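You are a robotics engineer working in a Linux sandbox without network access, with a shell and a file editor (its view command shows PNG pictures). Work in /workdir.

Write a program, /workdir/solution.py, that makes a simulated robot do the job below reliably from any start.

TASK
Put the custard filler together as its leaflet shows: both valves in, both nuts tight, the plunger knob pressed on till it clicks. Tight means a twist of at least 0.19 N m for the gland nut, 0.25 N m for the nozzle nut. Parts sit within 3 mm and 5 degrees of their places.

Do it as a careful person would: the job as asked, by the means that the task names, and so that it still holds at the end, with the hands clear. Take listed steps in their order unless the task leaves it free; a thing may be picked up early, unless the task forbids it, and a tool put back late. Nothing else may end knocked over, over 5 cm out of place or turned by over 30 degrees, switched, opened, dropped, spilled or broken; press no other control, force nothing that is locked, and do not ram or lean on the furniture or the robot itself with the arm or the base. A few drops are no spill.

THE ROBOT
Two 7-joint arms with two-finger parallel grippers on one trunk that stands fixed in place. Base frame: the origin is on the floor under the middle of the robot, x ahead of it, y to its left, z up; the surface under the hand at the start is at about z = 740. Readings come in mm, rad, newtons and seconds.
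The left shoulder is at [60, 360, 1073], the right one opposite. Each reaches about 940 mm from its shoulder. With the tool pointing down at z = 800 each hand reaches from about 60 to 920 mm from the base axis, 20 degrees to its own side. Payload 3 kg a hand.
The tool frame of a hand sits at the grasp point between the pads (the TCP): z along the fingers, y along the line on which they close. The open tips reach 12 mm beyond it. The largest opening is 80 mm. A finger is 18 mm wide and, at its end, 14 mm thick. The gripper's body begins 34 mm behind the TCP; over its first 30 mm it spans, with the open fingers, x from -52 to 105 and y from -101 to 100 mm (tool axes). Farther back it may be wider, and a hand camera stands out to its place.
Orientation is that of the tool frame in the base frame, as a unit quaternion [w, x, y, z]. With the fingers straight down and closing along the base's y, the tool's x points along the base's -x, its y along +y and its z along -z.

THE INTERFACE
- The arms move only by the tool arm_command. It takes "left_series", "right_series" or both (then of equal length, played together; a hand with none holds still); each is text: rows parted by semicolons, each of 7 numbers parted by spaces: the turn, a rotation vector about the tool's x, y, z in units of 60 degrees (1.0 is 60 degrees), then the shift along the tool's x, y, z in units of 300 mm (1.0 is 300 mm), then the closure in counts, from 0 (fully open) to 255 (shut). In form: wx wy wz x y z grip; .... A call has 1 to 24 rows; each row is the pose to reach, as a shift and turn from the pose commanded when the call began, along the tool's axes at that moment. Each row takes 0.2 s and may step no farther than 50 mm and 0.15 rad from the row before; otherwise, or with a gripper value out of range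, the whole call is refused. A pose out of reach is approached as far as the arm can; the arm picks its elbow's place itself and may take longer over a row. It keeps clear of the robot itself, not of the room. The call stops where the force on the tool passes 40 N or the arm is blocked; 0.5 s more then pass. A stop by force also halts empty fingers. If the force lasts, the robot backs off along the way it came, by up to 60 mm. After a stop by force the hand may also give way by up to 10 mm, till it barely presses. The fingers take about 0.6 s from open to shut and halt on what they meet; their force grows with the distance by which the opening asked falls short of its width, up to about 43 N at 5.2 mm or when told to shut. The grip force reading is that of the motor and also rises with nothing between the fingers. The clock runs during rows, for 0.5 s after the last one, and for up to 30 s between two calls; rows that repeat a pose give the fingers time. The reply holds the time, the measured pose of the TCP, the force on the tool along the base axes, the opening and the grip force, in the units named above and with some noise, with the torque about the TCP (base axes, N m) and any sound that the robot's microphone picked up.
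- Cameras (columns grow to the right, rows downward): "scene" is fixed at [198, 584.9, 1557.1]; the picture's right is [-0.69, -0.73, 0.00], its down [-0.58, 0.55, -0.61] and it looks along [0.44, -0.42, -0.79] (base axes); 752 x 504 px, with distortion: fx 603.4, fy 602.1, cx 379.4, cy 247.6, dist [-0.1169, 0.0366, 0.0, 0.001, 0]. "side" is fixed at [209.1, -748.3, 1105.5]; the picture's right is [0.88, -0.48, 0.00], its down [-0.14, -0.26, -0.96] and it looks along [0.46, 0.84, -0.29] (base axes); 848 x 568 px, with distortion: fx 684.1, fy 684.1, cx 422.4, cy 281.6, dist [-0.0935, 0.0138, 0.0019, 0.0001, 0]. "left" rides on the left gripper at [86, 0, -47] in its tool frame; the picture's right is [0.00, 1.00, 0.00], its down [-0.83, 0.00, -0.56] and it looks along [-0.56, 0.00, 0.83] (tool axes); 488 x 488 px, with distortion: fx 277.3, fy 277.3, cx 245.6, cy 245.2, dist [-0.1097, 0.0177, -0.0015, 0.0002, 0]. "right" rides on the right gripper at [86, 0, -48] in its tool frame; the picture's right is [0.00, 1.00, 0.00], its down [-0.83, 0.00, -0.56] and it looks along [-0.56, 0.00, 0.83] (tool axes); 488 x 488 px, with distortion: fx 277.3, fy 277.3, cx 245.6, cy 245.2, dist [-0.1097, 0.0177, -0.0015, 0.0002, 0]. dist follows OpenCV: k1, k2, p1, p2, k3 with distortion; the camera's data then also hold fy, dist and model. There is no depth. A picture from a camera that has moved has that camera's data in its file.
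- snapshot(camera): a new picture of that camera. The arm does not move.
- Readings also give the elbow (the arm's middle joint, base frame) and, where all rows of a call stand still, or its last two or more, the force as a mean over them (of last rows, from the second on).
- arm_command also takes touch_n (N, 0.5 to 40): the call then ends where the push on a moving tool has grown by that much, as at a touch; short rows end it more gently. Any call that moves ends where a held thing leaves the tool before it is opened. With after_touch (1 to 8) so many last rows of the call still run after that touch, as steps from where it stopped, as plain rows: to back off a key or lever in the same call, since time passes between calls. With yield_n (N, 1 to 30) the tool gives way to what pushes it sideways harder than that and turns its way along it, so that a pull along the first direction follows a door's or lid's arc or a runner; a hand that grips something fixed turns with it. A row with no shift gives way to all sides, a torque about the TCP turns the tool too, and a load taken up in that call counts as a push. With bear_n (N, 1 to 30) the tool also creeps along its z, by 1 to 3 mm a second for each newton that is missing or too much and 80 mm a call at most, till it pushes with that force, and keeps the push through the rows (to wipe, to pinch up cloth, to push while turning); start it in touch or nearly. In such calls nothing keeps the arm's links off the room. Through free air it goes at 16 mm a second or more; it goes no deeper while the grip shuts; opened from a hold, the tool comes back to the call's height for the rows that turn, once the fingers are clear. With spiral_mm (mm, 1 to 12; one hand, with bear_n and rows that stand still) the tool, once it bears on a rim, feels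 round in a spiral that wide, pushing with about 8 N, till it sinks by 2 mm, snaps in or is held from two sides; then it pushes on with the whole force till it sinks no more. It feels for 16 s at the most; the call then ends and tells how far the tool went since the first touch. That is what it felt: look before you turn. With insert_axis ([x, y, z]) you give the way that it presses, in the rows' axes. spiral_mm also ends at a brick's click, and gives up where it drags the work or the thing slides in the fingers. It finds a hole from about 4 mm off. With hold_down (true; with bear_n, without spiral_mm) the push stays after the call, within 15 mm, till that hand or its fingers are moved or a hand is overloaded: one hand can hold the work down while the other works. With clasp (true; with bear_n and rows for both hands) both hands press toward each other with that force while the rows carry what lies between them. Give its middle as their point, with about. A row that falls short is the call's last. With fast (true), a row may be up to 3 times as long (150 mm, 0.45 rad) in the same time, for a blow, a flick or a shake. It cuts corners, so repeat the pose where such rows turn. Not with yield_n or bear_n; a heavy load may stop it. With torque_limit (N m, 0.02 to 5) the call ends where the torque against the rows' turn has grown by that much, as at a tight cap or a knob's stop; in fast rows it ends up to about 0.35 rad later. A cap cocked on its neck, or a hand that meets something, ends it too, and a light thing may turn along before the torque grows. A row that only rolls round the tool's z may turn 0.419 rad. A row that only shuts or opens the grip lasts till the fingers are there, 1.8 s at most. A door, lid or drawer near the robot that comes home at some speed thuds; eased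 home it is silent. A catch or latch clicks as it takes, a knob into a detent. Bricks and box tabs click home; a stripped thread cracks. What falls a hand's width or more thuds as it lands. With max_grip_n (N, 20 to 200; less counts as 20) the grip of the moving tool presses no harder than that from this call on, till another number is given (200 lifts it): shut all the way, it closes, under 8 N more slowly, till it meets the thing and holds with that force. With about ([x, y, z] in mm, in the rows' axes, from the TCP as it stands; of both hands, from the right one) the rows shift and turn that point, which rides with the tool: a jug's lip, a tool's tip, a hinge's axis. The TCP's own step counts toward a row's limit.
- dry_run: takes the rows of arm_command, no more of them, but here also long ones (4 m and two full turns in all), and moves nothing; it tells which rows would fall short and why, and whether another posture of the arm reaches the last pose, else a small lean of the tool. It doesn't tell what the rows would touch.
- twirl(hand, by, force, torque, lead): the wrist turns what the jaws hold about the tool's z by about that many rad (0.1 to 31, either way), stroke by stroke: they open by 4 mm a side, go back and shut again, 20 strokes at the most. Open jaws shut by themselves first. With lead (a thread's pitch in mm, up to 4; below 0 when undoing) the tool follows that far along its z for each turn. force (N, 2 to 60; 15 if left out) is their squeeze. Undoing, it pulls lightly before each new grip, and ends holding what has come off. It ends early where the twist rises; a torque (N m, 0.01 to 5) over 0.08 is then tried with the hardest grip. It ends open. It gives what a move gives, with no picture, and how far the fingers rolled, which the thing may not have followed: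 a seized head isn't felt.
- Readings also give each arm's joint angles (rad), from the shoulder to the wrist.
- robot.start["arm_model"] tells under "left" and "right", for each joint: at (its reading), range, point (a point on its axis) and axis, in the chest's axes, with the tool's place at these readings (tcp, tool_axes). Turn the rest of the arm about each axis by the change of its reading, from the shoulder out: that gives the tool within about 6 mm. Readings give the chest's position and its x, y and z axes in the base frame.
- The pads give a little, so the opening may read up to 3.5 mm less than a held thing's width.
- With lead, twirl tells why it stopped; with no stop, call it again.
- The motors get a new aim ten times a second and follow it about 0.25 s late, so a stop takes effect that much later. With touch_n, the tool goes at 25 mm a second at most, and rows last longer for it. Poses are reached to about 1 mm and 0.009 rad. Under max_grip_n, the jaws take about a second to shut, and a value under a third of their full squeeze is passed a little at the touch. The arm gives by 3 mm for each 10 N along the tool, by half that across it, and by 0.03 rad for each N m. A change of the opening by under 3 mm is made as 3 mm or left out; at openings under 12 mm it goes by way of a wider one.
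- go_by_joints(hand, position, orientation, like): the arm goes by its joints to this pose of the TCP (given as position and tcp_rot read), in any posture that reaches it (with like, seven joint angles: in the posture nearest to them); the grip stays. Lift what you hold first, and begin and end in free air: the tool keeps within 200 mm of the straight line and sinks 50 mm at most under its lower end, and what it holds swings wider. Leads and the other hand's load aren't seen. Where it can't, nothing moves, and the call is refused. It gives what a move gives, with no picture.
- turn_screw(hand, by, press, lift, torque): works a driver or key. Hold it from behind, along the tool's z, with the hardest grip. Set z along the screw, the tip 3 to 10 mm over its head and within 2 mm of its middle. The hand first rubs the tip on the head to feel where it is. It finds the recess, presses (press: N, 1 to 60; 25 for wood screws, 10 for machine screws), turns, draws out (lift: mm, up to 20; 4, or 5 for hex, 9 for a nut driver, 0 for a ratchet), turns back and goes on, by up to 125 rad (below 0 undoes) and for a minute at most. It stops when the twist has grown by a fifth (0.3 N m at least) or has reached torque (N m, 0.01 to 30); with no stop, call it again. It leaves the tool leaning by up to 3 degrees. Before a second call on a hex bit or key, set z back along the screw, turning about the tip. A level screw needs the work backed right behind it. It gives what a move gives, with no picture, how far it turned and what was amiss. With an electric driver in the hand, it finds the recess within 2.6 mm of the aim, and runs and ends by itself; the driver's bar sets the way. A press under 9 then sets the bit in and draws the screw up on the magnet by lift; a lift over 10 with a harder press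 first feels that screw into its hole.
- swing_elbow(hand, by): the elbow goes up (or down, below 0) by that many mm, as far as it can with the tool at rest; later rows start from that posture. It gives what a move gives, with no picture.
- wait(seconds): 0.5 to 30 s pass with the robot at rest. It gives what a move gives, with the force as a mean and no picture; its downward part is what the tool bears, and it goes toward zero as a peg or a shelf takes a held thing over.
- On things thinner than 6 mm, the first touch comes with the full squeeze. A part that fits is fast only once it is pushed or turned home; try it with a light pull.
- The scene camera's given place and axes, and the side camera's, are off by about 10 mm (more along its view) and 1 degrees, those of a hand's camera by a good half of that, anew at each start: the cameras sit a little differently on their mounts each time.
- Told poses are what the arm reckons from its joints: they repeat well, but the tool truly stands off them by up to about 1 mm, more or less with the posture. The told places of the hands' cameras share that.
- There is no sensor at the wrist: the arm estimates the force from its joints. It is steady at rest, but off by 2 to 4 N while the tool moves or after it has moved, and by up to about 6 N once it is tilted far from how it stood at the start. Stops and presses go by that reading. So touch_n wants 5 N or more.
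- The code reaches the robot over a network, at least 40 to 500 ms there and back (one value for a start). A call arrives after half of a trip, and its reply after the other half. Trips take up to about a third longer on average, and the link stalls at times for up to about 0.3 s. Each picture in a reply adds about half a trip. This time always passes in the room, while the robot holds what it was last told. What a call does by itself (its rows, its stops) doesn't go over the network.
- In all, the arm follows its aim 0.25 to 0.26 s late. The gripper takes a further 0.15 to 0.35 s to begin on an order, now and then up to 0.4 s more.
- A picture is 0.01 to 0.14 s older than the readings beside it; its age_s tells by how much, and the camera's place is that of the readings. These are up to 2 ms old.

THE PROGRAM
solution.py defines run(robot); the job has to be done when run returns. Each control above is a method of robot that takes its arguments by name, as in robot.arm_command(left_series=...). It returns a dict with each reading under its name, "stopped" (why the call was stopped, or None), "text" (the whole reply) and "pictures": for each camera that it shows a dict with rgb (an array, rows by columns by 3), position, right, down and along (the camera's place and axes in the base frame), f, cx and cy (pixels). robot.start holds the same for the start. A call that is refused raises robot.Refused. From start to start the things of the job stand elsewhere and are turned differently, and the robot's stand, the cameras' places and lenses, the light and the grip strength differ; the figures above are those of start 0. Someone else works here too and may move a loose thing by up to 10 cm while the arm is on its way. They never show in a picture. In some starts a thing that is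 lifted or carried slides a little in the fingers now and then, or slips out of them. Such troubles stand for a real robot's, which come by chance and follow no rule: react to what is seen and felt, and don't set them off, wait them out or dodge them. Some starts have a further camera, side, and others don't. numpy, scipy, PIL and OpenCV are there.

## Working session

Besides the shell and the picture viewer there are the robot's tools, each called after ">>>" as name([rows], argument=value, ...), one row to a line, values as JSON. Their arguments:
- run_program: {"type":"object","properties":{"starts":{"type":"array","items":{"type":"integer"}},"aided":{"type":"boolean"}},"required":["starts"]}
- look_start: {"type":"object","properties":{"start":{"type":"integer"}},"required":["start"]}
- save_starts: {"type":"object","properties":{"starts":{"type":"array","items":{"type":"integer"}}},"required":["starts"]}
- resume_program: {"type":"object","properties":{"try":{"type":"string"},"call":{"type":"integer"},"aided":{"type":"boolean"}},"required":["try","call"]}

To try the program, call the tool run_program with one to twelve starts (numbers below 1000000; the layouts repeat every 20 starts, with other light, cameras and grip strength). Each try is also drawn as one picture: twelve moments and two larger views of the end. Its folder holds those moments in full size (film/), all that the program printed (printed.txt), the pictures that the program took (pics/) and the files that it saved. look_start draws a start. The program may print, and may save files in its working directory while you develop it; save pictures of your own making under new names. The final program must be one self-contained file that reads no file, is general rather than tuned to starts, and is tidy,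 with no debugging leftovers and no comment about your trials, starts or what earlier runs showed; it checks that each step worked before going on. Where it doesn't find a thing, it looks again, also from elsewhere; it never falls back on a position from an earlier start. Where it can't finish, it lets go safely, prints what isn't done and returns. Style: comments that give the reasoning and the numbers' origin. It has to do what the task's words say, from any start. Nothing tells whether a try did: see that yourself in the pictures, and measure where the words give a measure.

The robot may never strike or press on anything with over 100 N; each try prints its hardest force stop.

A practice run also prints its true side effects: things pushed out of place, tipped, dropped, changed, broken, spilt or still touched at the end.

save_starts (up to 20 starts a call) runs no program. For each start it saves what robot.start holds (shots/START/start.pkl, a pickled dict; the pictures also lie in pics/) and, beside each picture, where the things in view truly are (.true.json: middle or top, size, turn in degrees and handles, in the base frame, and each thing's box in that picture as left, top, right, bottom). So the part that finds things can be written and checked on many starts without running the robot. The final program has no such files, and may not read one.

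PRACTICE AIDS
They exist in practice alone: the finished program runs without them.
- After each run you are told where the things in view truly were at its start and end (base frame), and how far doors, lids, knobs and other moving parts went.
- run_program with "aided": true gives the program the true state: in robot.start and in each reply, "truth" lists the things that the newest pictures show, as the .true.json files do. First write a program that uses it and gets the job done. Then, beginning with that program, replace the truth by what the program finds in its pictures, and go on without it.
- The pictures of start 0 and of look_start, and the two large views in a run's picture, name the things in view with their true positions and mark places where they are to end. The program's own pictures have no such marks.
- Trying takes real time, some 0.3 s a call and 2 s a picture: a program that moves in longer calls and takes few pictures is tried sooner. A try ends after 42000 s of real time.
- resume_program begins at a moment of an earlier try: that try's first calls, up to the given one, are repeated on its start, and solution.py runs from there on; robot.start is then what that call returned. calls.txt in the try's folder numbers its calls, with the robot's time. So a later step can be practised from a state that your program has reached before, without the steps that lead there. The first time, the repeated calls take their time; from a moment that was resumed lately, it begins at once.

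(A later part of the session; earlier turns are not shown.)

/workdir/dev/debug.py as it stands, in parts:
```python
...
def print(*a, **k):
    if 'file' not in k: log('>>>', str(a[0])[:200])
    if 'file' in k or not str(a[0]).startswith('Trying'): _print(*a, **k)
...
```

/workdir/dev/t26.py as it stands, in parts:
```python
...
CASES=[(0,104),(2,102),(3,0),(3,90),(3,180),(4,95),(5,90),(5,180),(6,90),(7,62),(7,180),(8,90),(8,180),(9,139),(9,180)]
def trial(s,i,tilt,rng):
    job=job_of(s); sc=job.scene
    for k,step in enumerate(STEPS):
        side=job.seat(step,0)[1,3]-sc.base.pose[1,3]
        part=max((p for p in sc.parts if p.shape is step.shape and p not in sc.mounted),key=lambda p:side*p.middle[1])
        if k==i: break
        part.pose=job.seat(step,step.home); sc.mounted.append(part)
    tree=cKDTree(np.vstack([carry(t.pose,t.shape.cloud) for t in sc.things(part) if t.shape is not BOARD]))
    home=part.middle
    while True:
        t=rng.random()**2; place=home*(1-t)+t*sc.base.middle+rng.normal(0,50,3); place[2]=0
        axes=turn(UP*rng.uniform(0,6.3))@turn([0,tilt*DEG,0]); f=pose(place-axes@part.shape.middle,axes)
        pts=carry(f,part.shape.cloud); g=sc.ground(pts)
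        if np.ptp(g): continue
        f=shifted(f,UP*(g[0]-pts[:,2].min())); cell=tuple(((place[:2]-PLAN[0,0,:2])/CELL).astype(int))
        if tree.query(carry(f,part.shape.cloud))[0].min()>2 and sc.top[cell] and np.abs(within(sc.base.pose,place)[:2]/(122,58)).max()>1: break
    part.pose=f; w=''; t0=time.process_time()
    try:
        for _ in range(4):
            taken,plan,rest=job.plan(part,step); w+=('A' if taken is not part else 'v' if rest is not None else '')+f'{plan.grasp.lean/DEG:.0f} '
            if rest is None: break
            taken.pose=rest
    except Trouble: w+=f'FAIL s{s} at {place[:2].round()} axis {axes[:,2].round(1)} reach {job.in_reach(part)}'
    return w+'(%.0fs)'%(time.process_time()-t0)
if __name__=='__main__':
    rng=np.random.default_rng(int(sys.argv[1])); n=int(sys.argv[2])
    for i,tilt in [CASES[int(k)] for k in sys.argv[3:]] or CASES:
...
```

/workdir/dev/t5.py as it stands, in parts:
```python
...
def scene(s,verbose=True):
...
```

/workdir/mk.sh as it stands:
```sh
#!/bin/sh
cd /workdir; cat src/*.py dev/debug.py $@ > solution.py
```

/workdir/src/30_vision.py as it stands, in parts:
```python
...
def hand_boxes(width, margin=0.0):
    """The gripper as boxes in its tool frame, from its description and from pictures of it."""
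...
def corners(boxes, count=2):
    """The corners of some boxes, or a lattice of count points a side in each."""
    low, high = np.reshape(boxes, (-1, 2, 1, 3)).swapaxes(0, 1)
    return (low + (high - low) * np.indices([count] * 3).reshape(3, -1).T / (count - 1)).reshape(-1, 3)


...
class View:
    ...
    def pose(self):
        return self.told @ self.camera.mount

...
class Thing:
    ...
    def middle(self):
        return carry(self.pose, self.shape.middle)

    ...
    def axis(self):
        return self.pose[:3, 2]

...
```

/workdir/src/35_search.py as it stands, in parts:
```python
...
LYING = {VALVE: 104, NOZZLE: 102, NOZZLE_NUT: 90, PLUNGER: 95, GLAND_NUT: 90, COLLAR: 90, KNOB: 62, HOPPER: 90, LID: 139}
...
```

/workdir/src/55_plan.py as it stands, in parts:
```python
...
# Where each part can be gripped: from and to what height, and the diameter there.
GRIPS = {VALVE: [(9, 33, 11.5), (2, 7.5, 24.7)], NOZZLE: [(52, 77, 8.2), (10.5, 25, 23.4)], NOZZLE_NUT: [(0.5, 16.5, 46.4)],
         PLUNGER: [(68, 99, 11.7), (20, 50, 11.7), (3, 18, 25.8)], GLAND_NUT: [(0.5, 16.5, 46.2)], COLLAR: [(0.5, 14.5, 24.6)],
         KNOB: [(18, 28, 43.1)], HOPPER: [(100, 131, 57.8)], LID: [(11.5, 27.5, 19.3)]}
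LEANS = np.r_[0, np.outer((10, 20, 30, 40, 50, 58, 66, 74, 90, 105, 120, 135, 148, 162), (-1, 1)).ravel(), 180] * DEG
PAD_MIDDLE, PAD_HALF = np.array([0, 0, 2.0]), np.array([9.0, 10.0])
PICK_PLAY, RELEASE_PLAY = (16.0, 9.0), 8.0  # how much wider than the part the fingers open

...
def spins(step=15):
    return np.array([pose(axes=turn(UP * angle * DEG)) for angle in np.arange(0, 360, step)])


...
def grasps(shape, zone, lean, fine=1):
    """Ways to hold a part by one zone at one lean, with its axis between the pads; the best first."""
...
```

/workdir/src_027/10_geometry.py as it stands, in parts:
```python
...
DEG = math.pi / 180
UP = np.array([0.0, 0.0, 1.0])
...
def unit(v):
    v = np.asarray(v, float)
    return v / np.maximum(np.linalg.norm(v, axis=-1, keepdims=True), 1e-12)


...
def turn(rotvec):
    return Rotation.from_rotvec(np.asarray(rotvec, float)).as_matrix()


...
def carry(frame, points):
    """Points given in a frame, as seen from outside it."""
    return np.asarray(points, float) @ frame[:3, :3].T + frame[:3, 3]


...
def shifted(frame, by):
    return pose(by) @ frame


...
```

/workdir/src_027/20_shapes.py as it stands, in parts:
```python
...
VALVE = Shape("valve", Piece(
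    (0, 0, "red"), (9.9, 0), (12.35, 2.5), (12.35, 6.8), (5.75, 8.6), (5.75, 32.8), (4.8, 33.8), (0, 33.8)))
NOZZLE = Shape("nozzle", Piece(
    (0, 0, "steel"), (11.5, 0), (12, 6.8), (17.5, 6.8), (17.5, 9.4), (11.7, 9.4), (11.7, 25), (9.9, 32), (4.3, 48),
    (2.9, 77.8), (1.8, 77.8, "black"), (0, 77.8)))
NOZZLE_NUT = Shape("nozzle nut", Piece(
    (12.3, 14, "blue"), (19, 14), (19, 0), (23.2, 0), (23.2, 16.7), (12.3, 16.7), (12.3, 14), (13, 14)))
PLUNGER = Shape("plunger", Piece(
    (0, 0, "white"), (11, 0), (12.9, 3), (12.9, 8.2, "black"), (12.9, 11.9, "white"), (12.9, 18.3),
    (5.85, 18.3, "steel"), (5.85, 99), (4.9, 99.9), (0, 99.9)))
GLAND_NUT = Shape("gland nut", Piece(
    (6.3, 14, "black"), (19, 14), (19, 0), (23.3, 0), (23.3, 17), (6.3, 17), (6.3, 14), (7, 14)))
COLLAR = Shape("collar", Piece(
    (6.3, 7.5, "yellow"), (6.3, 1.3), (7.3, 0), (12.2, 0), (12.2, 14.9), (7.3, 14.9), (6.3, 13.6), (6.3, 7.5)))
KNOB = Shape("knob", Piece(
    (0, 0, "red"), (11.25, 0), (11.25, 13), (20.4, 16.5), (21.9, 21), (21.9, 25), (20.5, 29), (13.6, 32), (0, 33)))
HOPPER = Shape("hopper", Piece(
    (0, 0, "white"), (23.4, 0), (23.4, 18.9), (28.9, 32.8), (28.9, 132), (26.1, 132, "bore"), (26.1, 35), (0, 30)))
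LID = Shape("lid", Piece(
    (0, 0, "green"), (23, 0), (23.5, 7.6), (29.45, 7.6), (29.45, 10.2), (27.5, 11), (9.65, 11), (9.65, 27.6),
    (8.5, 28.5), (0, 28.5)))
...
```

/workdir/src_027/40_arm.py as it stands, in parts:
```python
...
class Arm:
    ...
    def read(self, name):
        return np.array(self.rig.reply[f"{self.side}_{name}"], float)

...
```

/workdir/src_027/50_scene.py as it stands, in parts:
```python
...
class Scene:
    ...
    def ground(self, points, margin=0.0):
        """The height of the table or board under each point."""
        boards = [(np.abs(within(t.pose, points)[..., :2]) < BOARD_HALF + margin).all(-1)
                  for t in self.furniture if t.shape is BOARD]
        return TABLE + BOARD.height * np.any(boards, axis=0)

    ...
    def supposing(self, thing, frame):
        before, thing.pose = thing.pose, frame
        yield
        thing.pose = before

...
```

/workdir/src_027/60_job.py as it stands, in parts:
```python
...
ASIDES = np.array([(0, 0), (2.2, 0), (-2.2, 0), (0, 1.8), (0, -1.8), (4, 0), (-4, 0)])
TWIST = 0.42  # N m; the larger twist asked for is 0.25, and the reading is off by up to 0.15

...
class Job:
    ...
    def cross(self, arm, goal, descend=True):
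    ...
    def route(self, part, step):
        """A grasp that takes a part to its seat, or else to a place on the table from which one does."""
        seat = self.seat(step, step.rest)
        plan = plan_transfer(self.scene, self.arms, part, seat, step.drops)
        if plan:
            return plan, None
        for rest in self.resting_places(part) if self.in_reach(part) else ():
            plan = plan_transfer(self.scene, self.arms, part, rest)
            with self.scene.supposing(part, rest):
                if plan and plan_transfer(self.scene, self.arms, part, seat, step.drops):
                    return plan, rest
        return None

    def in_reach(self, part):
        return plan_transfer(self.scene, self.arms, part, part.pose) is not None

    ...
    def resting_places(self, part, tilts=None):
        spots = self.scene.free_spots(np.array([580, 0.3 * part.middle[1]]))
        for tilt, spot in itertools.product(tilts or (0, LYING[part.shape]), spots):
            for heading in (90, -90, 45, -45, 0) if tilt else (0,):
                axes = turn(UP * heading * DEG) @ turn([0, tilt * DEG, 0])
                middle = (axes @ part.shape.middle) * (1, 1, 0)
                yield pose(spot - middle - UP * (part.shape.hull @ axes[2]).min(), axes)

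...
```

```bash
cd /workdir && export OPENBLAS_NUM_THREADS=1 && cat > dev/t27.py <<'E'
exec(open('/workdir/dev/t26.py').read().split("\nif __name__=='__main__':\n    rng")[0])
old=plan_transfer
def plan_transfer(scene,arms,part,target,drops=(0,)):
    t0=time.process_time(); r=old(scene,arms,part,target,drops)
    print('  ',part.shape.name,part.middle.round(),part.axis.round(1),'->',target[:3,3].round(),target[:3,2].round(1),None if r is None else (r.arm.side,round(r.grasp.lean/DEG),round(r.cost)),'%.1fs'%(time.process_time()-t0),flush=True); return r
rng=np.random.default_rng(int(sys.argv[1])); i,tilt=CASES[int(sys.argv[2])]
print(trial(rng.integers(100,120),i,tilt,rng))
E
(timeout 60 python dev/t27.py 1 4 > /tmp/a.txt 2>&1 &) ; timeout 60 python dev/t27.py 1 7 > /tmp/b.txt 2>&1; head -30 /tmp/a.txt; head -30 /tmp/b.txt
```

```text
   nozzle nut [769. -15. 748.] [-0.  0. -1.] -> [840.  64. 806.] [ 0. -0.  1.] None 0.2s
   nozzle nut [769. -15. 748.] [-0.  0. -1.] -> [769. -15. 757.] [-0.  0. -1.] ('right', -162, 5) 1.1s
   nozzle nut [769. -15. 748.] [-0.  0. -1.] -> [580.  -4. 740.] [0. 0. 1.] None 0.2s
   nozzle nut [769. -15. 748.] [-0.  0. -1.] -> [ 676. -168.  750.] [0. 0. 1.] None 0.2s
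   nozzle nut [769. -15. 748.] [-0.  0. -1.] -> [ 628. -296.  750.] [0. 0. 1.] None 0.3s
   nozzle nut [769. -15. 748.] [-0.  0. -1.] -> [644. 304. 750.] [0. 0. 1.] None 0.3s
   nozzle nut [769. -15. 748.] [-0.  0. -1.] -> [680. -28. 740.] [0. 0. 1.] None 0.3s
   nozzle nut [769. -15. 748.] [-0.  0. -1.] -> [580. -12. 763.] [0. 1. 0.] None 0.9s
   nozzle nut [769. -15. 748.] [-0.  0. -1.] -> [580.   4. 763.] [ 0. -1.  0.] None 0.9s
   nozzle nut [769. -15. 748.] [-0.  0. -1.] -> [574. -10. 763.] [0.7 0.7 0. ] None 0.7s
   nozzle nut [769. -15. 748.] [-0.  0. -1.] -> [574.   2. 763.] [ 0.7 -0.7  0. ] None 0.7s
   nozzle nut [769. -15. 748.] [-0.  0. -1.] -> [572.  -4. 763.] [1. 0. 0.] None 0.5s
   nozzle nut [769. -15. 748.] [-0.  0. -1.] -> [ 676. -176.  773.] [0. 1. 0.] None 0.8s
   nozzle nut [769. -15. 748.] [-0.  0. -1.] -> [ 676. -160.  773.] [ 0. -1.  0.] None 0.5s
   nozzle nut [769. -15. 748.] [-0.  0. -1.] -> [ 670. -174.  773.] [0.7 0.7 0. ] None 0.4s
   nozzle nut [769. -15. 748.] [-0.  0. -1.] -> [ 670. -162.  773.] [ 0.7 -0.7  0. ] None 1.0s
   nozzle nut [769. -15. 748.] [-0.  0. -1.] -> [ 668. -168.  773.] [1. 0. 0.] None 0.6s
   nozzle nut [769. -15. 748.] [-0.  0. -1.] -> [ 628. -304.  773.] [0. 1. 0.] None 0.8s
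   nozzle nut [769. -15. 748.] [-0.  0. -1.] -> [ 628. -288.  773.] [ 0. -1.  0.] None 1.2s
   nozzle nut [769. -15. 748.] [-0.  0. -1.] -> [ 622. -302.  773.] [0.7 0.7 0. ] None 0.3s
   nozzle nut [769. -15. 748.] [-0.  0. -1.] -> [ 622. -290.  773.] [ 0.7 -0.7  0. ] None 0.7s
   nozzle nut [769. -15. 748.] [-0.  0. -1.] -> [ 620. -296.  773.] [1. 0. 0.] None 0.3s
   nozzle nut [769. -15. 748.] [-0.  0. -1.] -> [644. 296. 773.] [0. 1. 0.] None 0.2s
   nozzle nut [769. -15. 748.] [-0.  0. -1.] -> [644. 312. 773.] [ 0. -1.  0.] None 0.6s
   nozzle nut [769. -15. 748.] [-0.  0. -1.] -> [638. 298. 773.] [0.7 0.7 0. ] None 0.6s
   nozzle nut [769. -15. 748.] [-0.  0. -1.] -> [638. 310. 773.] [ 0.7 -0.7  0. ] None 0.3s
   nozzle nut [769. -15. 748.] [-0.  0. -1.] -> [636. 304. 773.] [1. 0. 0.] None 0.2s
   nozzle nut [769. -15. 748.] [-0.  0. -1.] -> [680. -36. 763.] [0. 1. 0.] None 0.8s
   nozzle nut [769. -15. 748.] [-0.  0. -1.] -> [680. -20. 763.] [ 0. -1.  0.] None 0.4s
   nozzle nut [769. -15. 748.] [-0.  0. -1.] -> [674. -34. 763.] [0.7 0.7 0. ] None 0.8s
   gland nut [579.  87. 748.] [-0.  0. -1.] -> [762.  87. 847.] [ 0. -0.  1.] None 0.2s
   gland nut [579.  87. 748.] [-0.  0. -1.] -> [579.  87. 757.] [-0.  0. -1.] ('left', 180, 5) 1.7s
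   gland nut [579.  87. 748.] [-0.  0. -1.] -> [596. -12. 740.] [0. 0. 1.] None 0.2s
   gland nut [579.  87. 748.] [-0.  0. -1.] -> [640. 308. 750.] [0. 0. 1.] None 0.2s
   gland nut [579.  87. 748.] [-0.  0. -1.] -> [ 676. -168.  750.] [0. 0. 1.] None 0.2s
   gland nut [579.  87. 748.] [-0.  0. -1.] -> [ 628. -296.  750.] [0. 0. 1.] None 0.2s
   gland nut [579.  87. 748.] [-0.  0. -1.] -> [696. -32. 740.] [0. 0. 1.] None 0.2s
   gland nut [579.  87. 748.] [-0.  0. -1.] -> [596. -20. 763.] [0. 1. 0.] None 0.4s
   gland nut [579.  87. 748.] [-0.  0. -1.] -> [596.  -4. 763.] [ 0. -1.  0.] None 1.0s
   gland nut [579.  87. 748.] [-0.  0. -1.] -> [590. -18. 763.] [0.7 0.7 0. ] None 0.7s
   gland nut [579.  87. 748.] [-0.  0. -1.] -> [590.  -6. 763.] [ 0.7 -0.7  0. ] None 0.7s
   gland nut [579.  87. 748.] [-0.  0. -1.] -> [588. -12. 763.] [1. 0. 0.] None 0.6s
   gland nut [579.  87. 748.] [-0.  0. -1.] -> [640. 300. 773.] [0. 1. 0.] None 0.2s
   gland nut [579.  87. 748.] [-0.  0. -1.] -> [640. 316. 773.] [ 0. -1.  0.] None 0.7s
   gland nut [579.  87. 748.] [-0.  0. -1.] -> [634. 302. 773.] [0.7 0.7 0. ] None 0.7s
   gland nut [579.  87. 748.] [-0.  0. -1.] -> [634. 314. 773.] [ 0.7 -0.7  0. ] None 0.3s
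   gland nut [579.  87. 748.] [-0.  0. -1.] -> [632. 308. 773.] [1. 0. 0.] None 0.2s
   gland nut [579.  87. 748.] [-0.  0. -1.] -> [ 676. -176.  773.] [0. 1. 0.] None 0.7s
   gland nut [579.  87. 748.] [-0.  0. -1.] -> [ 676. -160.  773.] [ 0. -1.  0.] None 0.6s
   gland nut [579.  87. 748.] [-0.  0. -1.] -> [ 670. -174.  773.] [0.7 0.7 0. ] None 0.4s
   gland nut [579.  87. 748.] [-0.  0. -1.] -> [ 670. -162.  773.] [ 0.7 -0.7  0. ] None 1.0s
   gland nut [579.  87. 748.] [-0.  0. -1.] -> [ 668. -168.  773.] [1. 0. 0.] None 0.7s
   gland nut [579.  87. 748.] [-0.  0. -1.] -> [ 628. -304.  773.] [0. 1. 0.] None 0.7s
   gland nut [579.  87. 748.] [-0.  0. -1.] -> [ 628. -288.  773.] [ 0. -1.  0.] None 1.3s
   gland nut [579.  87. 748.] [-0.  0. -1.] -> [ 622. -302.  773.] [0.7 0.7 0. ] None 0.3s
   gland nut [579.  87. 748.] [-0.  0. -1.] -> [ 622. -290.  773.] [ 0.7 -0.7  0. ] None 0.7s
   gland nut [579.  87. 748.] [-0.  0. -1.] -> [ 620. -296.  773.] [1. 0. 0.] None 0.3s
   gland nut [579.  87. 748.] [-0.  0. -1.] -> [696. -40. 763.] [0. 1. 0.] None 0.4s
   gland nut [579.  87. 748.] [-0.  0. -1.] -> [696. -24. 763.] [ 0. -1.  0.] None 0.2s
   gland nut [579.  87. 748.] [-0.  0. -1.] -> [690. -38. 763.] [0.7 0.7 0. ] None 0.8s
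```

```bash
cd /workdir && export OPENBLAS_NUM_THREADS=1 && cat > dev/t28.py <<'E'
exec(open('/workdir/dev/t11.py').read().split("if __name__")[0])
def ground_gap(shape,tilt,way,play):
    best=-99
    axes=turn([0,tilt*DEG,0]); f=pose(-UP*(shape.hull@axes[2]).min(),axes)
    for s in spins(180):
        t=f@s@way.pose
        if t[2,2]<-0.25: best=max(best,carry(t,corners(hand_boxes(way.width+play,1)))[:,2].min())
    return best
for shape,a,b in ((NOZZLE_NUT,180,90),(KNOB,180,62),(KNOB,180,90),(HOPPER,180,90),(HOPPER,90,0),(LID,180,139),(LID,139,0),(LID,180,90)):
    out=[]
    for lean in range(-178,181,4):
        g=[(min(ground_gap(shape,a,w,9),ground_gap(shape,b,w,8)),w.cost) for z in GRIPS[shape] for w in grasps(shape,z,lean*DEG)]
        if g and max(g)[0]>-3: out.append('%d:%.1f'%(lean,max(g)[0]))
    print(shape.name,a,b,*out)
E
python dev/t28.py
```

```text
nozzle nut 180 90 -154:1.0 -150:2.5 122:-2.0 126:0.4
knob 180 62
knob 180 90 -154:-0.3 -150:1.7 126:-0.2
hopper 180 90
hopper 90 0 -74:25.7 -70:25.3 -66:25.0 -62:24.7 -58:18.1 -54:9.9 -50:1.8 18:-1.9 22:2.3 26:6.7 30:14.2 34:18.9 38:23.6 42:24.4 46:24.4 50:24.4 54:24.4 58:24.5 62:24.7 66:25.0 70:25.3 74:25.7
lid 180 139
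lid 139 0
lid 180 90
```

```bash
cd /workdir && export OPENBLAS_NUM_THREADS=1 && python - <<'E'
def sub(f,a,b):
    s=open(f).read(); assert s.count(a)==1,(f,a,s.count(a)); open(f,'w').write(s.replace(a,b))
sub('src/55_plan.py','''GRIPS = {VALVE: [(9, 33, 11.5), (2, 7.5, 24.7)], NOZZLE: [(52, 77, 8.2), (10.5, 25, 23.4)], NOZZLE_NUT: [(0.5, 16.5, 46.4)],
         PLUNGER: [(68, 99, 11.7), (20, 50, 11.7), (3, 18, 25.8)], GLAND_NUT: [(0.5, 16.5, 46.2)], COLLAR: [(0.5, 14.5, 24.6)],
         KNOB: [(18, 28, 43.1)], HOPPER: [(100, 131, 57.8)], LID: [(11.5, 27.5, 19.3)]}
LEANS = np.r_[0, np.outer((10, 20, 30, 40, 50, 58, 66, 74, 90, 105, 120, 135, 148, 162), (-1, 1)).ravel(), 180] * DEG
''','''GRIPS = {VALVE: [(9, 33, 11.5), (2, 7.5, 24.7)], NOZZLE: [(52, 77, 8.2), (10.5, 25, 23.4)],
         NOZZLE_NUT: [(0.5, 16.5, 46.4)], PLUNGER: [(68, 99, 11.7), (20, 50, 11.7), (3, 18, 25.8)],
         GLAND_NUT: [(0.5, 16.5, 46.2)], COLLAR: [(0.5, 14.5, 24.6)], KNOB: [(18, 28, 43.1)],
         HOPPER: [(100, 131, 57.8)], LID: [(11.5, 27.5, 19.3), (6.5, 11.5, 58.9)]}
LEANS = np.r_[0, np.outer((10, 20, 30, 40, 50, 58, 66, 74, 90, 105, 120, 135, 150, 162), (-1, 1)).ravel(), 180] * DEG
''')
sub('src/60_job.py','''        for rest in self.resting_places(part) if self.in_reach(part) else ():
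            plan = plan_transfer(self.scene, self.arms, part, rest)
            with self.scene.supposing(part, rest):
                if plan and plan_transfer(self.scene, self.arms, part, seat, step.drops):
                    return plan, rest
        return None
''','''        righting = None  # a part on its head may need more than one move
        for rest in self.resting_places(part) if self.in_reach(part) else ():
            plan = plan_transfer(self.scene, self.arms, part, rest)
            if plan and not righting and math.acos(rest[2, 2]) < part.tilt - 30 * DEG:
                righting = plan, rest
            with self.scene.supposing(part, rest):
                if plan and plan_transfer(self.scene, self.arms, part, seat, step.drops):
                    return plan, rest
        return righting
''')
sub('src/60_job.py','''        for tilt, spot in itertools.product(tilts or (0, LYING[part.shape]), spots):''','''        for tilt, spot in itertools.product(tilts or (0, *TIPPING.get(part.shape, ()), LYING[part.shape]), spots):''')
sub('src/60_job.py','''TWIST = 0.42''','''TIPPING = {LID: (68,), KNOB: (100,)}  # let go at these tilts, they tip over toward upright
TWIST = 0.42''')
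s=open('dev/t26.py').read()
s=s.replace("            taken.pose=rest\n","""            taken.pose=rest
            if taken.shape in TIPPING and abs(taken.tilt/DEG-TIPPING[taken.shape][0])<1:
                to=0 if taken.shape is LID else 62*DEG; m=taken.middle; ax=turn(unit(np.cross(UP,taken.axis))*(to-taken.tilt))@rest[:3,:3]
                f=pose(m-ax@taken.shape.middle,ax); taken.pose=shifted(f,UP*(sc.ground(m)-carry(f,taken.shape.hull)[:,2].min()))
""")
s=s.replace("    except Trouble: w+=","    except (Trouble,TimeoutError): w+=").replace("    try:\n        for _ in range(4)","    signal.alarm(70)\n    try:\n        for _ in range(4)").replace("    return w+","    signal.alarm(0)\n    return w+")
s=s.replace("CASES=","import signal\ndef h(*a): raise TimeoutError\nsignal.signal(signal.SIGALRM,h)\nCASES=")
open('dev/t26.py','w').write(s)
E
(timeout 570 python dev/t26.py 1 4 4 5 6 7 8 11 > /tmp/a.txt 2>&1 &) ; timeout 570 python dev/t26.py 2 4 9 10 13 14 > /tmp/b.txt 2>&1; cat /tmp/a.txt /tmp/b.txt
```

```text
nozzle nut 180 FAIL s109 at [769. -15.] axis [-0.  0. -1.] reach True(70s) | A20 FAIL s110 at [765. -38.] axis [ 0. -0. -1.] reach True(70s) | v-150 58 (7s) | A20 v-162 40 (48s)
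plunger 95 v-90 -74 (15s) | FAIL s109 at [754. 174.] axis [ 1.  -0.2 -0.1] reach False(13s) | FAIL s115 at [885. -68.] axis [ 0.4 -0.9 -0.1] reach False(2s) | -74 (3s)
gland nut 90 50 (0s) | 40 (0s) | 74 (1s) | 40 (2s)
gland nut 180 v-150 40 (3s) | v-150 -66 (6s) | v-150 30 (8s) | v-150 40 (4s)
collar 90 -74 (3s) | -74 (2s) | -74 (2s) | -74 (4s)
hopper 90 30 (0s) | 50 (0s) | 30 (0s) | 58 (1s)
knob 62 -40 (0s) | -30 (0s) | 30 (0s) | 10 (0s)
knob 180 v-150 50 (7s) | v-150 10 (4s) | v-162 20 (8s) | v-150 30 (4s)
lid 139 v-105 20 (5s) | v90 0 (6s) | FAIL s118 at [684. -13.] axis [ 0.6  0.3 -0.8] reach True(73s) | FAIL s117 at [565.  25.] axis [ 0.6 -0.1 -0.8] reach True(35s)
lid 180 v-162 v-105 0 (44s) | v-162 v-120 20 (54s) | FAIL s108 at [565.  77.] axis [-0. -0. -1.] reach True(69s) | v-162 v90 20 (47s)
```

```bash
cd /workdir && for f in runs/0[12]*/log.txt; do awk -v f=$f '/PICK/{p=$0} /left the tool/{l=$0} /slipped/{s=1} s&&/found/{n=split(p,a," at "); split(a[2],b," tool"); split(p,c," call"); sub(/.*PICK /,"",c[1]); sub(/.*tool  */,"",l); sub(/ F .*/,"",l); x=$0; sub(/.*found/,"",x); sub(/err.*/,"",x); print substr(f,6,12),c[1],"from",b[1],"slip",l,"->",x; s=0; l=""}' $f; done | cut -c1-170
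```

```text
025_start17/ valve from [549.9 -28.6 757.1] tilt 0 slip ['heard: thud'] [550.  -28.7 912.9] ->  [568.1 -16.2 750.3] tilt 105 
025_start201 nozzle nut from [ 655.9 -411.1  760.3] tilt 0 slip ['heard: thud'] [ 657.5 -410.6  913. ] ->  [ 659.2 -408.3  758.7] tilt 0 
025_start201 plunger from [869.9 231.3 751. ] tilt 95 slip [829.9 233.2 832.1] ->  [870.2 220.3 751.3] tilt 95 
025_start214 valve from [912.9 538.5 749.8] tilt 105 slip ['heard: thud'] [676.3 358.9 869.4] ->  [680.5 285.8 754.4] tilt 126 
025_start214 valve from [604.6  32.2 750.3] tilt 105 slip [608.8  28.4 879.8] ->  [654.9 -22.6 772.6] tilt 1 
025_start214 nozzle nut from [ 744.9 -314.8  759. ] tilt 0 slip ['heard: thud'] [624.2 -97.  945.5] ->  [579.3 -61.6 748.9] tilt 2 
025_start214 plunger from [587.1 206.1 790.3] tilt 0 slip ['heard: thud'] [586.7 206.3 992.6] ->  [637.7 128.9 750.5] tilt 96 
026_start303 lid from [675.2 112.9 765.3] tilt 0 slip ['heard: thud'] [676.3 114.4 981.9] ->  [696.3  42.7 760.9] tilt 16 
026_start305 plunger from [712.6 -97.1 789.7] tilt 0 slip [713.5 -96.8 895.1] ->  [713.5 -95.9 791.1] tilt 0 
026_start307 nozzle nut from [ 662.3 -496.8  757.9] tilt 0 slip ['heard: thud'] [ 662.2 -497.   943.9] ->  [ 664.6 -496.5  758.2] tilt 0 
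026_start308 hopper from [704.3 339.3 816.9] tilt 0 slip [702.4 339.3 980.6] ->  [704.9 342.1 817.3] tilt 0 
027_start316 nozzle from [ 794.9 -298.8  789.8] tilt 0 slip [ 794.  -299.5  913.3] ->  [ 844.8 -261.7  762.6] tilt 102 
```

```bash
cd /workdir && ./mk.sh && cat brief.py | head -30
```

```text
# one-screen summary of run logs
import sys,re,glob
for pat in sys.argv[1:]:
  for d in sorted(glob.glob(f'/workdir/runs/{pat}*')):
    try: L=open(d+'/log.txt').read().splitlines()
    except OSError: continue
    print('==',d.split('/')[-1],L[-1][:40] if L else 'EMPTY'); last=None; n=0; out=[]
    for l in L:
        t=l[7:].strip(); w=None
        if t.startswith('PICK'): m=re.match(r'PICK (.*) call \d+ (\w)\w+ lean (\S+)',t); w=f'| {m[1]} {m[2]}{m[3]}'
        elif t.startswith('>>>'): w=f'[{l[:7].strip()} '+t[4:].replace('Trying again: ','').replace('the ','')[:70]+']'
        elif t.startswith('short'): x=t.split(); w=f's{x[1]}'+(f'd{x[3]}' if x[3]!='0' else '')+(f'a{x[5]}' if len(x)>5 and x[5]!='0' else '')
        elif t.startswith('pressed'): w='p'+t.split()[1]
        elif t.startswith('stroke') and 'stop' in t: w='T'+t.split()[1]
        elif t.startswith('seated'):
            m=re.match(r'seated (.*) \[(.*?)\] tilt (\S+) match (\S+)',t); d=sum(float(x)**2 for x in m[2].split())**.5
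            w=f'<{m[1]} {d:.1f} {m[3]}d {m[4]}>' if d>1.7 or float(m[3])>2.5 or float(m[4])<.36 else None
        elif t.startswith('hunt'): w='hunt:'+t.split()[1][:3]+t.split()[-1]
        elif t.startswith('SET_DOWN'): w='DOWN'
        elif t.startswith('FIND_AGAIN'): w='FIND('+t.split()[1]+')'
        elif t.startswith('call') and ('limit' in t or 'blocked' in t): w='!!'+t[:60]
        elif t.startswith('call') and 'heard' in t and 'snap' not in t: w='!!'+t[t.index('heard'):][:20]
        elif t.startswith('load #'):
            m=re.search(r'moved \[(.*?)\] turn (\S+)',t); mv=[abs(float(x)) for x in m[1].split()]
            if max(mv)>1.2 or abs(float(m[2]))>1.2: w='slid'+t[5:9].strip()
        elif 'Traceback' in l or re.match(r'\w*Error',l): w=l[:150]
        if w is None: continue
        out.append(w)
    s=' '.join(out); print(s if len(s)<1100 else s[:800]+' ... '+s[-300:])
```

>>> run_program(starts=[400,414,418,401,402,404], aided=true)

```text
start 400: the program ran to its end; ended at 1372 s after 825 calls; force stops 0; side effects: none; picture: runs/031_start400/film.png
truly, at the start (base frame, mm): filler pump base middle [613.0, 23.0, 796.0], turned 166.0 degrees; poppet valve middle [408.0, 196.0, 750.0], turned 77.0 degrees; poppet valve middle [621.0, -226.0, 767.0], turned -15.0 degrees; pump plunger middle [452.0, 413.0, 800.0], turned -7.0 degrees; dose collar middle [504.0, -94.0, 747.0], turned 71.0 degrees; filling nozzle middle [565.0, -236.0, 789.0], turned -12.0 degrees; custard hopper middle [594.0, 360.0, 816.0], turned 112.0 degrees; hopper lid middle [485.0, 302.0, 764.0], turned -79.0 degrees; gland nut middle [665.0, 473.0, 758.0], turned -165.0 degrees; plunger knob middle [684.0, -353.0, 766.0], turned 86.0 degrees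; nozzle nut middle [595.0, -365.0, 758.0], turned -90.0 degrees; hopper board middle [574.0, 340.0, 755.0], turned -80.0 degrees; nozzle board middle [605.0, -280.0, 747.0], turned -90.0 degrees
truly, at the end (base frame, mm): filler pump base middle [611.0, 22.0, 796.0], turned 167.0 degrees; poppet valve middle [532.0, 41.0, 805.0], turned 51.0 degrees; poppet valve middle [691.0, 4.0, 805.0], turned -28.0 degrees; pump plunger middle [612.0, 22.0, 838.0], turned -45.0 degrees; dose collar middle [612.0, 22.0, 866.0], turned 77.0 degrees; filling nozzle middle [532.0, 41.0, 843.0], turned 8.0 degrees; custard hopper middle [691.0, 4.0, 856.0], turned 68.0 degrees; hopper lid middle [692.0, 3.0, 929.0], turned -111.0 degrees; gland nut middle [611.0, 22.0, 850.0], turned 162.0 degrees; plunger knob middle [612.0, 22.0, 890.0], turned 122.0 degrees; nozzle nut middle [531.0, 40.0, 809.0], turned 41.0 degrees; hopper board middle [574.0, 340.0, 755.0], turned -80.0 degrees; checked napkin middle [725.0, -594.0, 758.0], its own corners [[762.0, -561.0, 741.0], [821.0, -652.0, 741.0], [737.0, -691.0, 741.0], [595.0, -485.0, 741.0]], 28% lying open; nozzle board middle [605.0, -280.0, 747.0], turned -90.0 degrees
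The custard filler is put together.

start 414: the program ran to its end; ended at 814 s after 476 calls; force stops 0; side effects: none; picture: runs/031_start414/film.png
truly, at the start (base frame, mm): filler pump base middle [749.0, 80.0, 796.0], turned 96.0 degrees; poppet valve middle [913.0, 539.0, 750.0], turned 68.0 degrees; poppet valve middle [717.0, -204.0, 767.0], turned 78.0 degrees; pump plunger middle [587.0, 206.0, 790.0], turned -129.0 degrees; dose collar middle [647.0, -27.0, 747.0], turned -143.0 degrees; filling nozzle middle [825.0, -160.0, 789.0], turned -90.0 degrees; custard hopper middle [737.0, 458.0, 816.0], turned -32.0 degrees; hopper lid middle [781.0, 589.0, 763.0], turned -23.0 degrees; gland nut middle [830.0, 410.0, 758.0], turned -131.0 degrees; plunger knob middle [830.0, -260.0, 766.0], turned -90.0 degrees; nozzle nut middle [745.0, -315.0, 758.0], turned -90.0 degrees; nozzle board middle [755.0, -230.0, 747.0], turned -90.0 degrees; hopper board middle [735.0, 438.0, 755.0], turned -86.0 degrees
truly, at the end (base frame, mm): filler pump base middle [749.0, 80.0, 796.0], turned 96.0 degrees; poppet valve middle [741.0, 161.0, 806.0], turned 65.0 degrees; poppet valve middle [758.0, -2.0, 805.0], turned 90.0 degrees; pump plunger middle [587.0, 206.0, 790.0], turned -129.0 degrees; dose collar middle [647.0, -27.0, 747.0], turned -143.0 degrees; filling nozzle middle [740.0, 161.0, 843.0], turned -86.0 degrees; custard hopper middle [616.0, 52.0, 806.0], turned -76.0 degrees; hopper lid middle [781.0, 589.0, 763.0], turned -23.0 degrees; gland nut middle [830.0, 410.0, 758.0], turned -131.0 degrees; plunger knob middle [830.0, -260.0, 766.0], turned -90.0 degrees; nozzle nut middle [691.0, -165.0, 758.0], turned -90.0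 degrees; nozzle board middle [755.0, -230.0, 747.0], turned -90.0 degrees; hopper board middle [735.0, 438.0, 755.0], turned -86.0 degrees; checked napkin middle [875.0, -544.0, 758.0], its own corners [[912.0, -511.0, 741.0], [971.0, -602.0, 741.0], [887.0, -641.0, 741.0], [745.0, -435.0, 741.0]], 28% lying open
Giving up: right hand would fall short: row 9, 10, 11, 12, 13, 14, 15 (row 9: joint 1 at its end (1 is at the shoulder); short by 33.0 mm and 0.14 rad; another posture of the arm reaches the last pose).
Not done: nozzle nut, plunger, gland nut, collar, knob, hopper, lid.

start 418: the program ran to its end; ended at 1787 s after 955 calls; force stops 0; side effects: none; picture: runs/031_start418/film.png
truly, at the start (base frame, mm): filler pump base middle [769.0, -79.0, 796.0], turned -101.0 degrees; poppet valve middle [693.0, 112.0, 767.0], turned 84.0 degrees; poppet valve middle [726.0, -344.0, 767.0], turned 158.0 degrees; pump plunger middle [640.0, 29.0, 790.0], turned -81.0 degrees; dose collar middle [588.0, -244.0, 747.0], turned -174.0 degrees; filling nozzle middle [794.0, -328.0, 789.0], turned 126.0 degrees; custard hopper middle [720.0, 203.0, 816.0], turned 31.0 degrees; hopper lid middle [562.0, 231.0, 760.0], turned -61.0 degrees; gland nut middle [565.0, 119.0, 755.0], turned 1.0 degrees; plunger knob middle [766.0, -402.0, 766.0], turned -102.0 degrees; nozzle nut middle [717.0, -474.0, 758.0], turned -66.0 degrees; hopper board middle [720.0, 217.0, 755.0], turned -92.0 degrees; nozzle board middle [755.0, -380.0, 747.0], turned -90.0 degrees
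truly, at the end (base frame, mm): filler pump base middle [769.0, -79.0, 796.0], turned -101.0 degrees; poppet valve middle [786.0, 2.0, 805.0], turned 51.0 degrees; poppet valve middle [753.0, -159.0, 805.0], turned -157.0 degrees; pump plunger middle [769.0, -79.0, 838.0], turned -88.0 degrees; dose collar middle [769.0, -79.0, 866.0], turned 175.0 degrees; filling nozzle middle [753.0, -159.0, 843.0], turned 139.0 degrees; custard hopper middle [786.0, 2.0, 856.0], turned 3.0 degrees; hopper lid middle [786.0, 1.0, 929.0], turned -105.0 degrees; gland nut middle [769.0, -79.0, 850.0], turned 24.0 degrees; plunger knob middle [769.0, -79.0, 890.0], turned -72.0 degrees; nozzle nut middle [753.0, -159.0, 809.0], turned -73.0 degrees
The custard filler is put together.

start 401: the program ran to its end; ended at 854 s after 558 calls; force stops 0; side effects: none; picture: runs/031_start401/film.png
truly, at the start (base frame, mm): filler pump base middle [762.0, 29.0, 796.0], turned -16.0 degrees; poppet valve middle [737.0, 431.0, 767.0], turned -152.0 degrees; poppet valve middle [760.0, -311.0, 767.0], turned 80.0 degrees; pump plunger middle [871.0, 232.0, 750.0], turned 84.0 degrees; dose collar middle [617.0, -252.0, 757.0], turned -121.0 degrees; filling nozzle middle [706.0, -267.0, 789.0], turned -167.0 degrees; custard hopper middle [739.0, 342.0, 816.0], turned -91.0 degrees; hopper lid middle [558.0, 388.0, 764.0], turned -8.0 degrees; gland nut middle [500.0, 309.0, 748.0], turned -54.0 degrees; plunger knob middle [748.0, -395.0, 766.0], turned -178.0 degrees; nozzle nut middle [657.0, -411.0, 758.0], turned -38.0 degrees; hopper board middle [673.0, 314.0, 755.0], turned -91.0 degrees; nozzle board middle [693.0, -334.0, 747.0], turned -93.0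 degrees; filler leaflet middle [1020.0, 264.0, 873.0], turned -92.0 degrees
truly, at the end (base frame, mm): filler pump base middle [762.0, 29.0, 796.0], turned -16.0 degrees; poppet valve middle [684.0, 51.0, 806.0], turned -100.0 degrees; poppet valve middle [841.0, 5.0, 805.0], turned -8.0 degrees; pump plunger middle [871.0, 232.0, 750.0], turned 84.0 degrees; dose collar middle [617.0, -252.0, 757.0], turned -121.0 degrees; filling nozzle middle [840.0, 6.0, 843.0], turned -120.0 degrees; custard hopper middle [739.0, 342.0, 816.0], turned -91.0 degrees; hopper lid middle [558.0, 388.0, 764.0], turned -8.0 degrees; gland nut middle [500.0, 309.0, 748.0], turned -54.0 degrees; plunger knob middle [748.0, -395.0, 766.0], turned -178.0 degrees; nozzle nut middle [657.0, -411.0, 758.0], turned -38.0 degrees; nozzle board middle [693.0, -334.0, 747.0], turned -93.0 degrees; hopper board middle [673.0, 314.0, 755.0], turned -91.0 degrees
Giving up: the nozzle does not sit in its place.
Not done: nozzle, nozzle nut, plunger, gland nut, collar, knob, hopper, lid.

start 402: the program ran to its end; ended at 1696 s after 887 calls; force stops 1, the hardest at 40 N; side effects: none; picture: runs/031_start402/film.png
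truly, at the start (base frame, mm): filler pump base middle [500.0, -28.0, 796.0], turned 160.0 degrees; poppet valve middle [587.0, 89.0, 750.0], turned 166.0 degrees; poppet valve middle [495.0, -260.0, 767.0], turned -90.0 degrees; pump plunger middle [446.0, 222.0, 800.0], turned 157.0 degrees; dose collar middle [397.0, -382.0, 753.0], turned 89.0 degrees; filling nozzle middle [554.0, -265.0, 789.0], turned -52.0 degrees; custard hopper middle [613.0, 361.0, 816.0], turned 128.0 degrees; hopper lid middle [459.0, 443.0, 764.0], turned -174.0 degrees; gland nut middle [666.0, 179.0, 748.0], turned 118.0 degrees; plunger knob middle [630.0, -360.0, 766.0], turned -90.0 degrees; nozzle nut middle [499.0, -393.0, 758.0], turned 23.0 degrees; hopper board middle [532.0, 308.0, 755.0], turned -108.0 degrees; nozzle board middle [555.0, -330.0, 747.0], turned -90.0 degrees; filler leaflet middle [870.0, 173.0, 873.0], turned -84.0 degrees
truly, at the end (base frame, mm): filler pump base middle [499.0, -28.0, 796.0], turned 160.0 degrees; poppet valve middle [422.0, 0.0, 805.0], turned 145.0 degrees; poppet valve middle [577.0, -56.0, 805.0], turned 19.0 degrees; pump plunger middle [499.0, -27.0, 838.0], turned 140.0 degrees; dose collar middle [499.0, -28.0, 866.0], turned 132.0 degrees; filling nozzle middle [422.0, 0.0, 843.0], turned -21.0 degrees; custard hopper middle [577.0, -56.0, 856.0], turned 90.0 degrees; hopper lid middle [576.0, -55.0, 929.0], turned -150.0 degrees; gland nut middle [499.0, -28.0, 850.0], turned 83.0 degrees; plunger knob middle [499.0, -27.0, 890.0], turned -55.0 degrees; nozzle nut middle [422.0, 0.0, 809.0], turned 123.0 degrees; checked napkin middle [675.0, -644.0, 758.0], its own corners [[712.0, -611.0, 741.0], [771.0, -702.0, 741.0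], [687.0, -741.0, 741.0], [545.0, -535.0, 741.0]], 28% lying open; nozzle board middle [555.0, -330.0, 747.0], turned -90.0 degrees; hopper board middle [532.0, 308.0, 755.0], turned -108.0 degrees
The custard filler is put together.

start 404: the program ran to its end; ended at 1681 s after 832 calls; force stops 0; side effects: none; picture: runs/031_start404/film.png
truly, at the start (base frame, mm): filler pump base middle [604.0, 16.0, 796.0], turned -94.0 degrees; poppet valve middle [493.0, 51.0, 757.0], turned 37.0 degrees; poppet valve middle [537.0, -254.0, 767.0], turned -155.0 degrees; pump plunger middle [434.0, 295.0, 790.0], turned -9.0 degrees; dose collar middle [622.0, -450.0, 757.0], turned -5.0 degrees; filling nozzle middle [618.0, -256.0, 789.0], turned -48.0 degrees; custard hopper middle [629.0, 371.0, 816.0], turned -69.0 degrees; hopper lid middle [504.0, 426.0, 764.0], turned 76.0 degrees; gland nut middle [601.0, 459.0, 758.0], turned -90.0 degrees; plunger knob middle [649.0, -353.0, 766.0], turned -98.0 degrees; nozzle nut middle [565.0, -324.0, 758.0], turned 20.0 degrees; nozzle board middle [579.0, -313.0, 747.0], turned -98.0 degrees; hopper board middle [636.0, 346.0, 755.0], turned -80.0 degrees; checked napkin middle [725.0, -594.0, 758.0], its own corners [[762.0, -561.0, 741.0], [821.0, -652.0, 741.0], [737.0, -691.0, 741.0], [595.0, -485.0, 741.0]], 28% lying open
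truly, at the end (base frame, mm): filler pump base middle [604.0, 16.0, 796.0], turned -94.0 degrees; poppet valve middle [611.0, 97.0, 805.0], turned 46.0 degrees; poppet valve middle [598.0, -66.0, 805.0], turned -135.0 degrees; pump plunger middle [604.0, 16.0, 838.0], turned -32.0 degrees; dose collar middle [604.0, 15.0, 866.0], turned -14.0 degrees; filling nozzle middle [598.0, -66.0, 843.0], turned -31.0 degrees; custard hopper middle [611.0, 98.0, 856.0], turned -118.0 degrees; hopper lid middle [610.0, 98.0, 929.0], turned 47.0 degrees; gland nut middle [604.0, 16.0, 850.0], turned -77.0 degrees; plunger knob middle [604.0, 15.0, 890.0], turned -57.0 degrees; nozzle nut middle [598.0, -66.0, 809.0], turned -49.0 degrees; checked napkin middle [725.0, -594.0, 758.0], its own corners [[762.0, -561.0, 741.0], [821.0, -652.0, 741.0], [737.0, -691.0, 741.0], [595.0, -485.0, 741.0]], 28% lying open; nozzle board middle [579.0, -313.0, 747.0], turned -98.0 degrees; hopper board middle [636.0, 346.0, 755.0], turned -80.0 degrees
The custard filler is put together.
```

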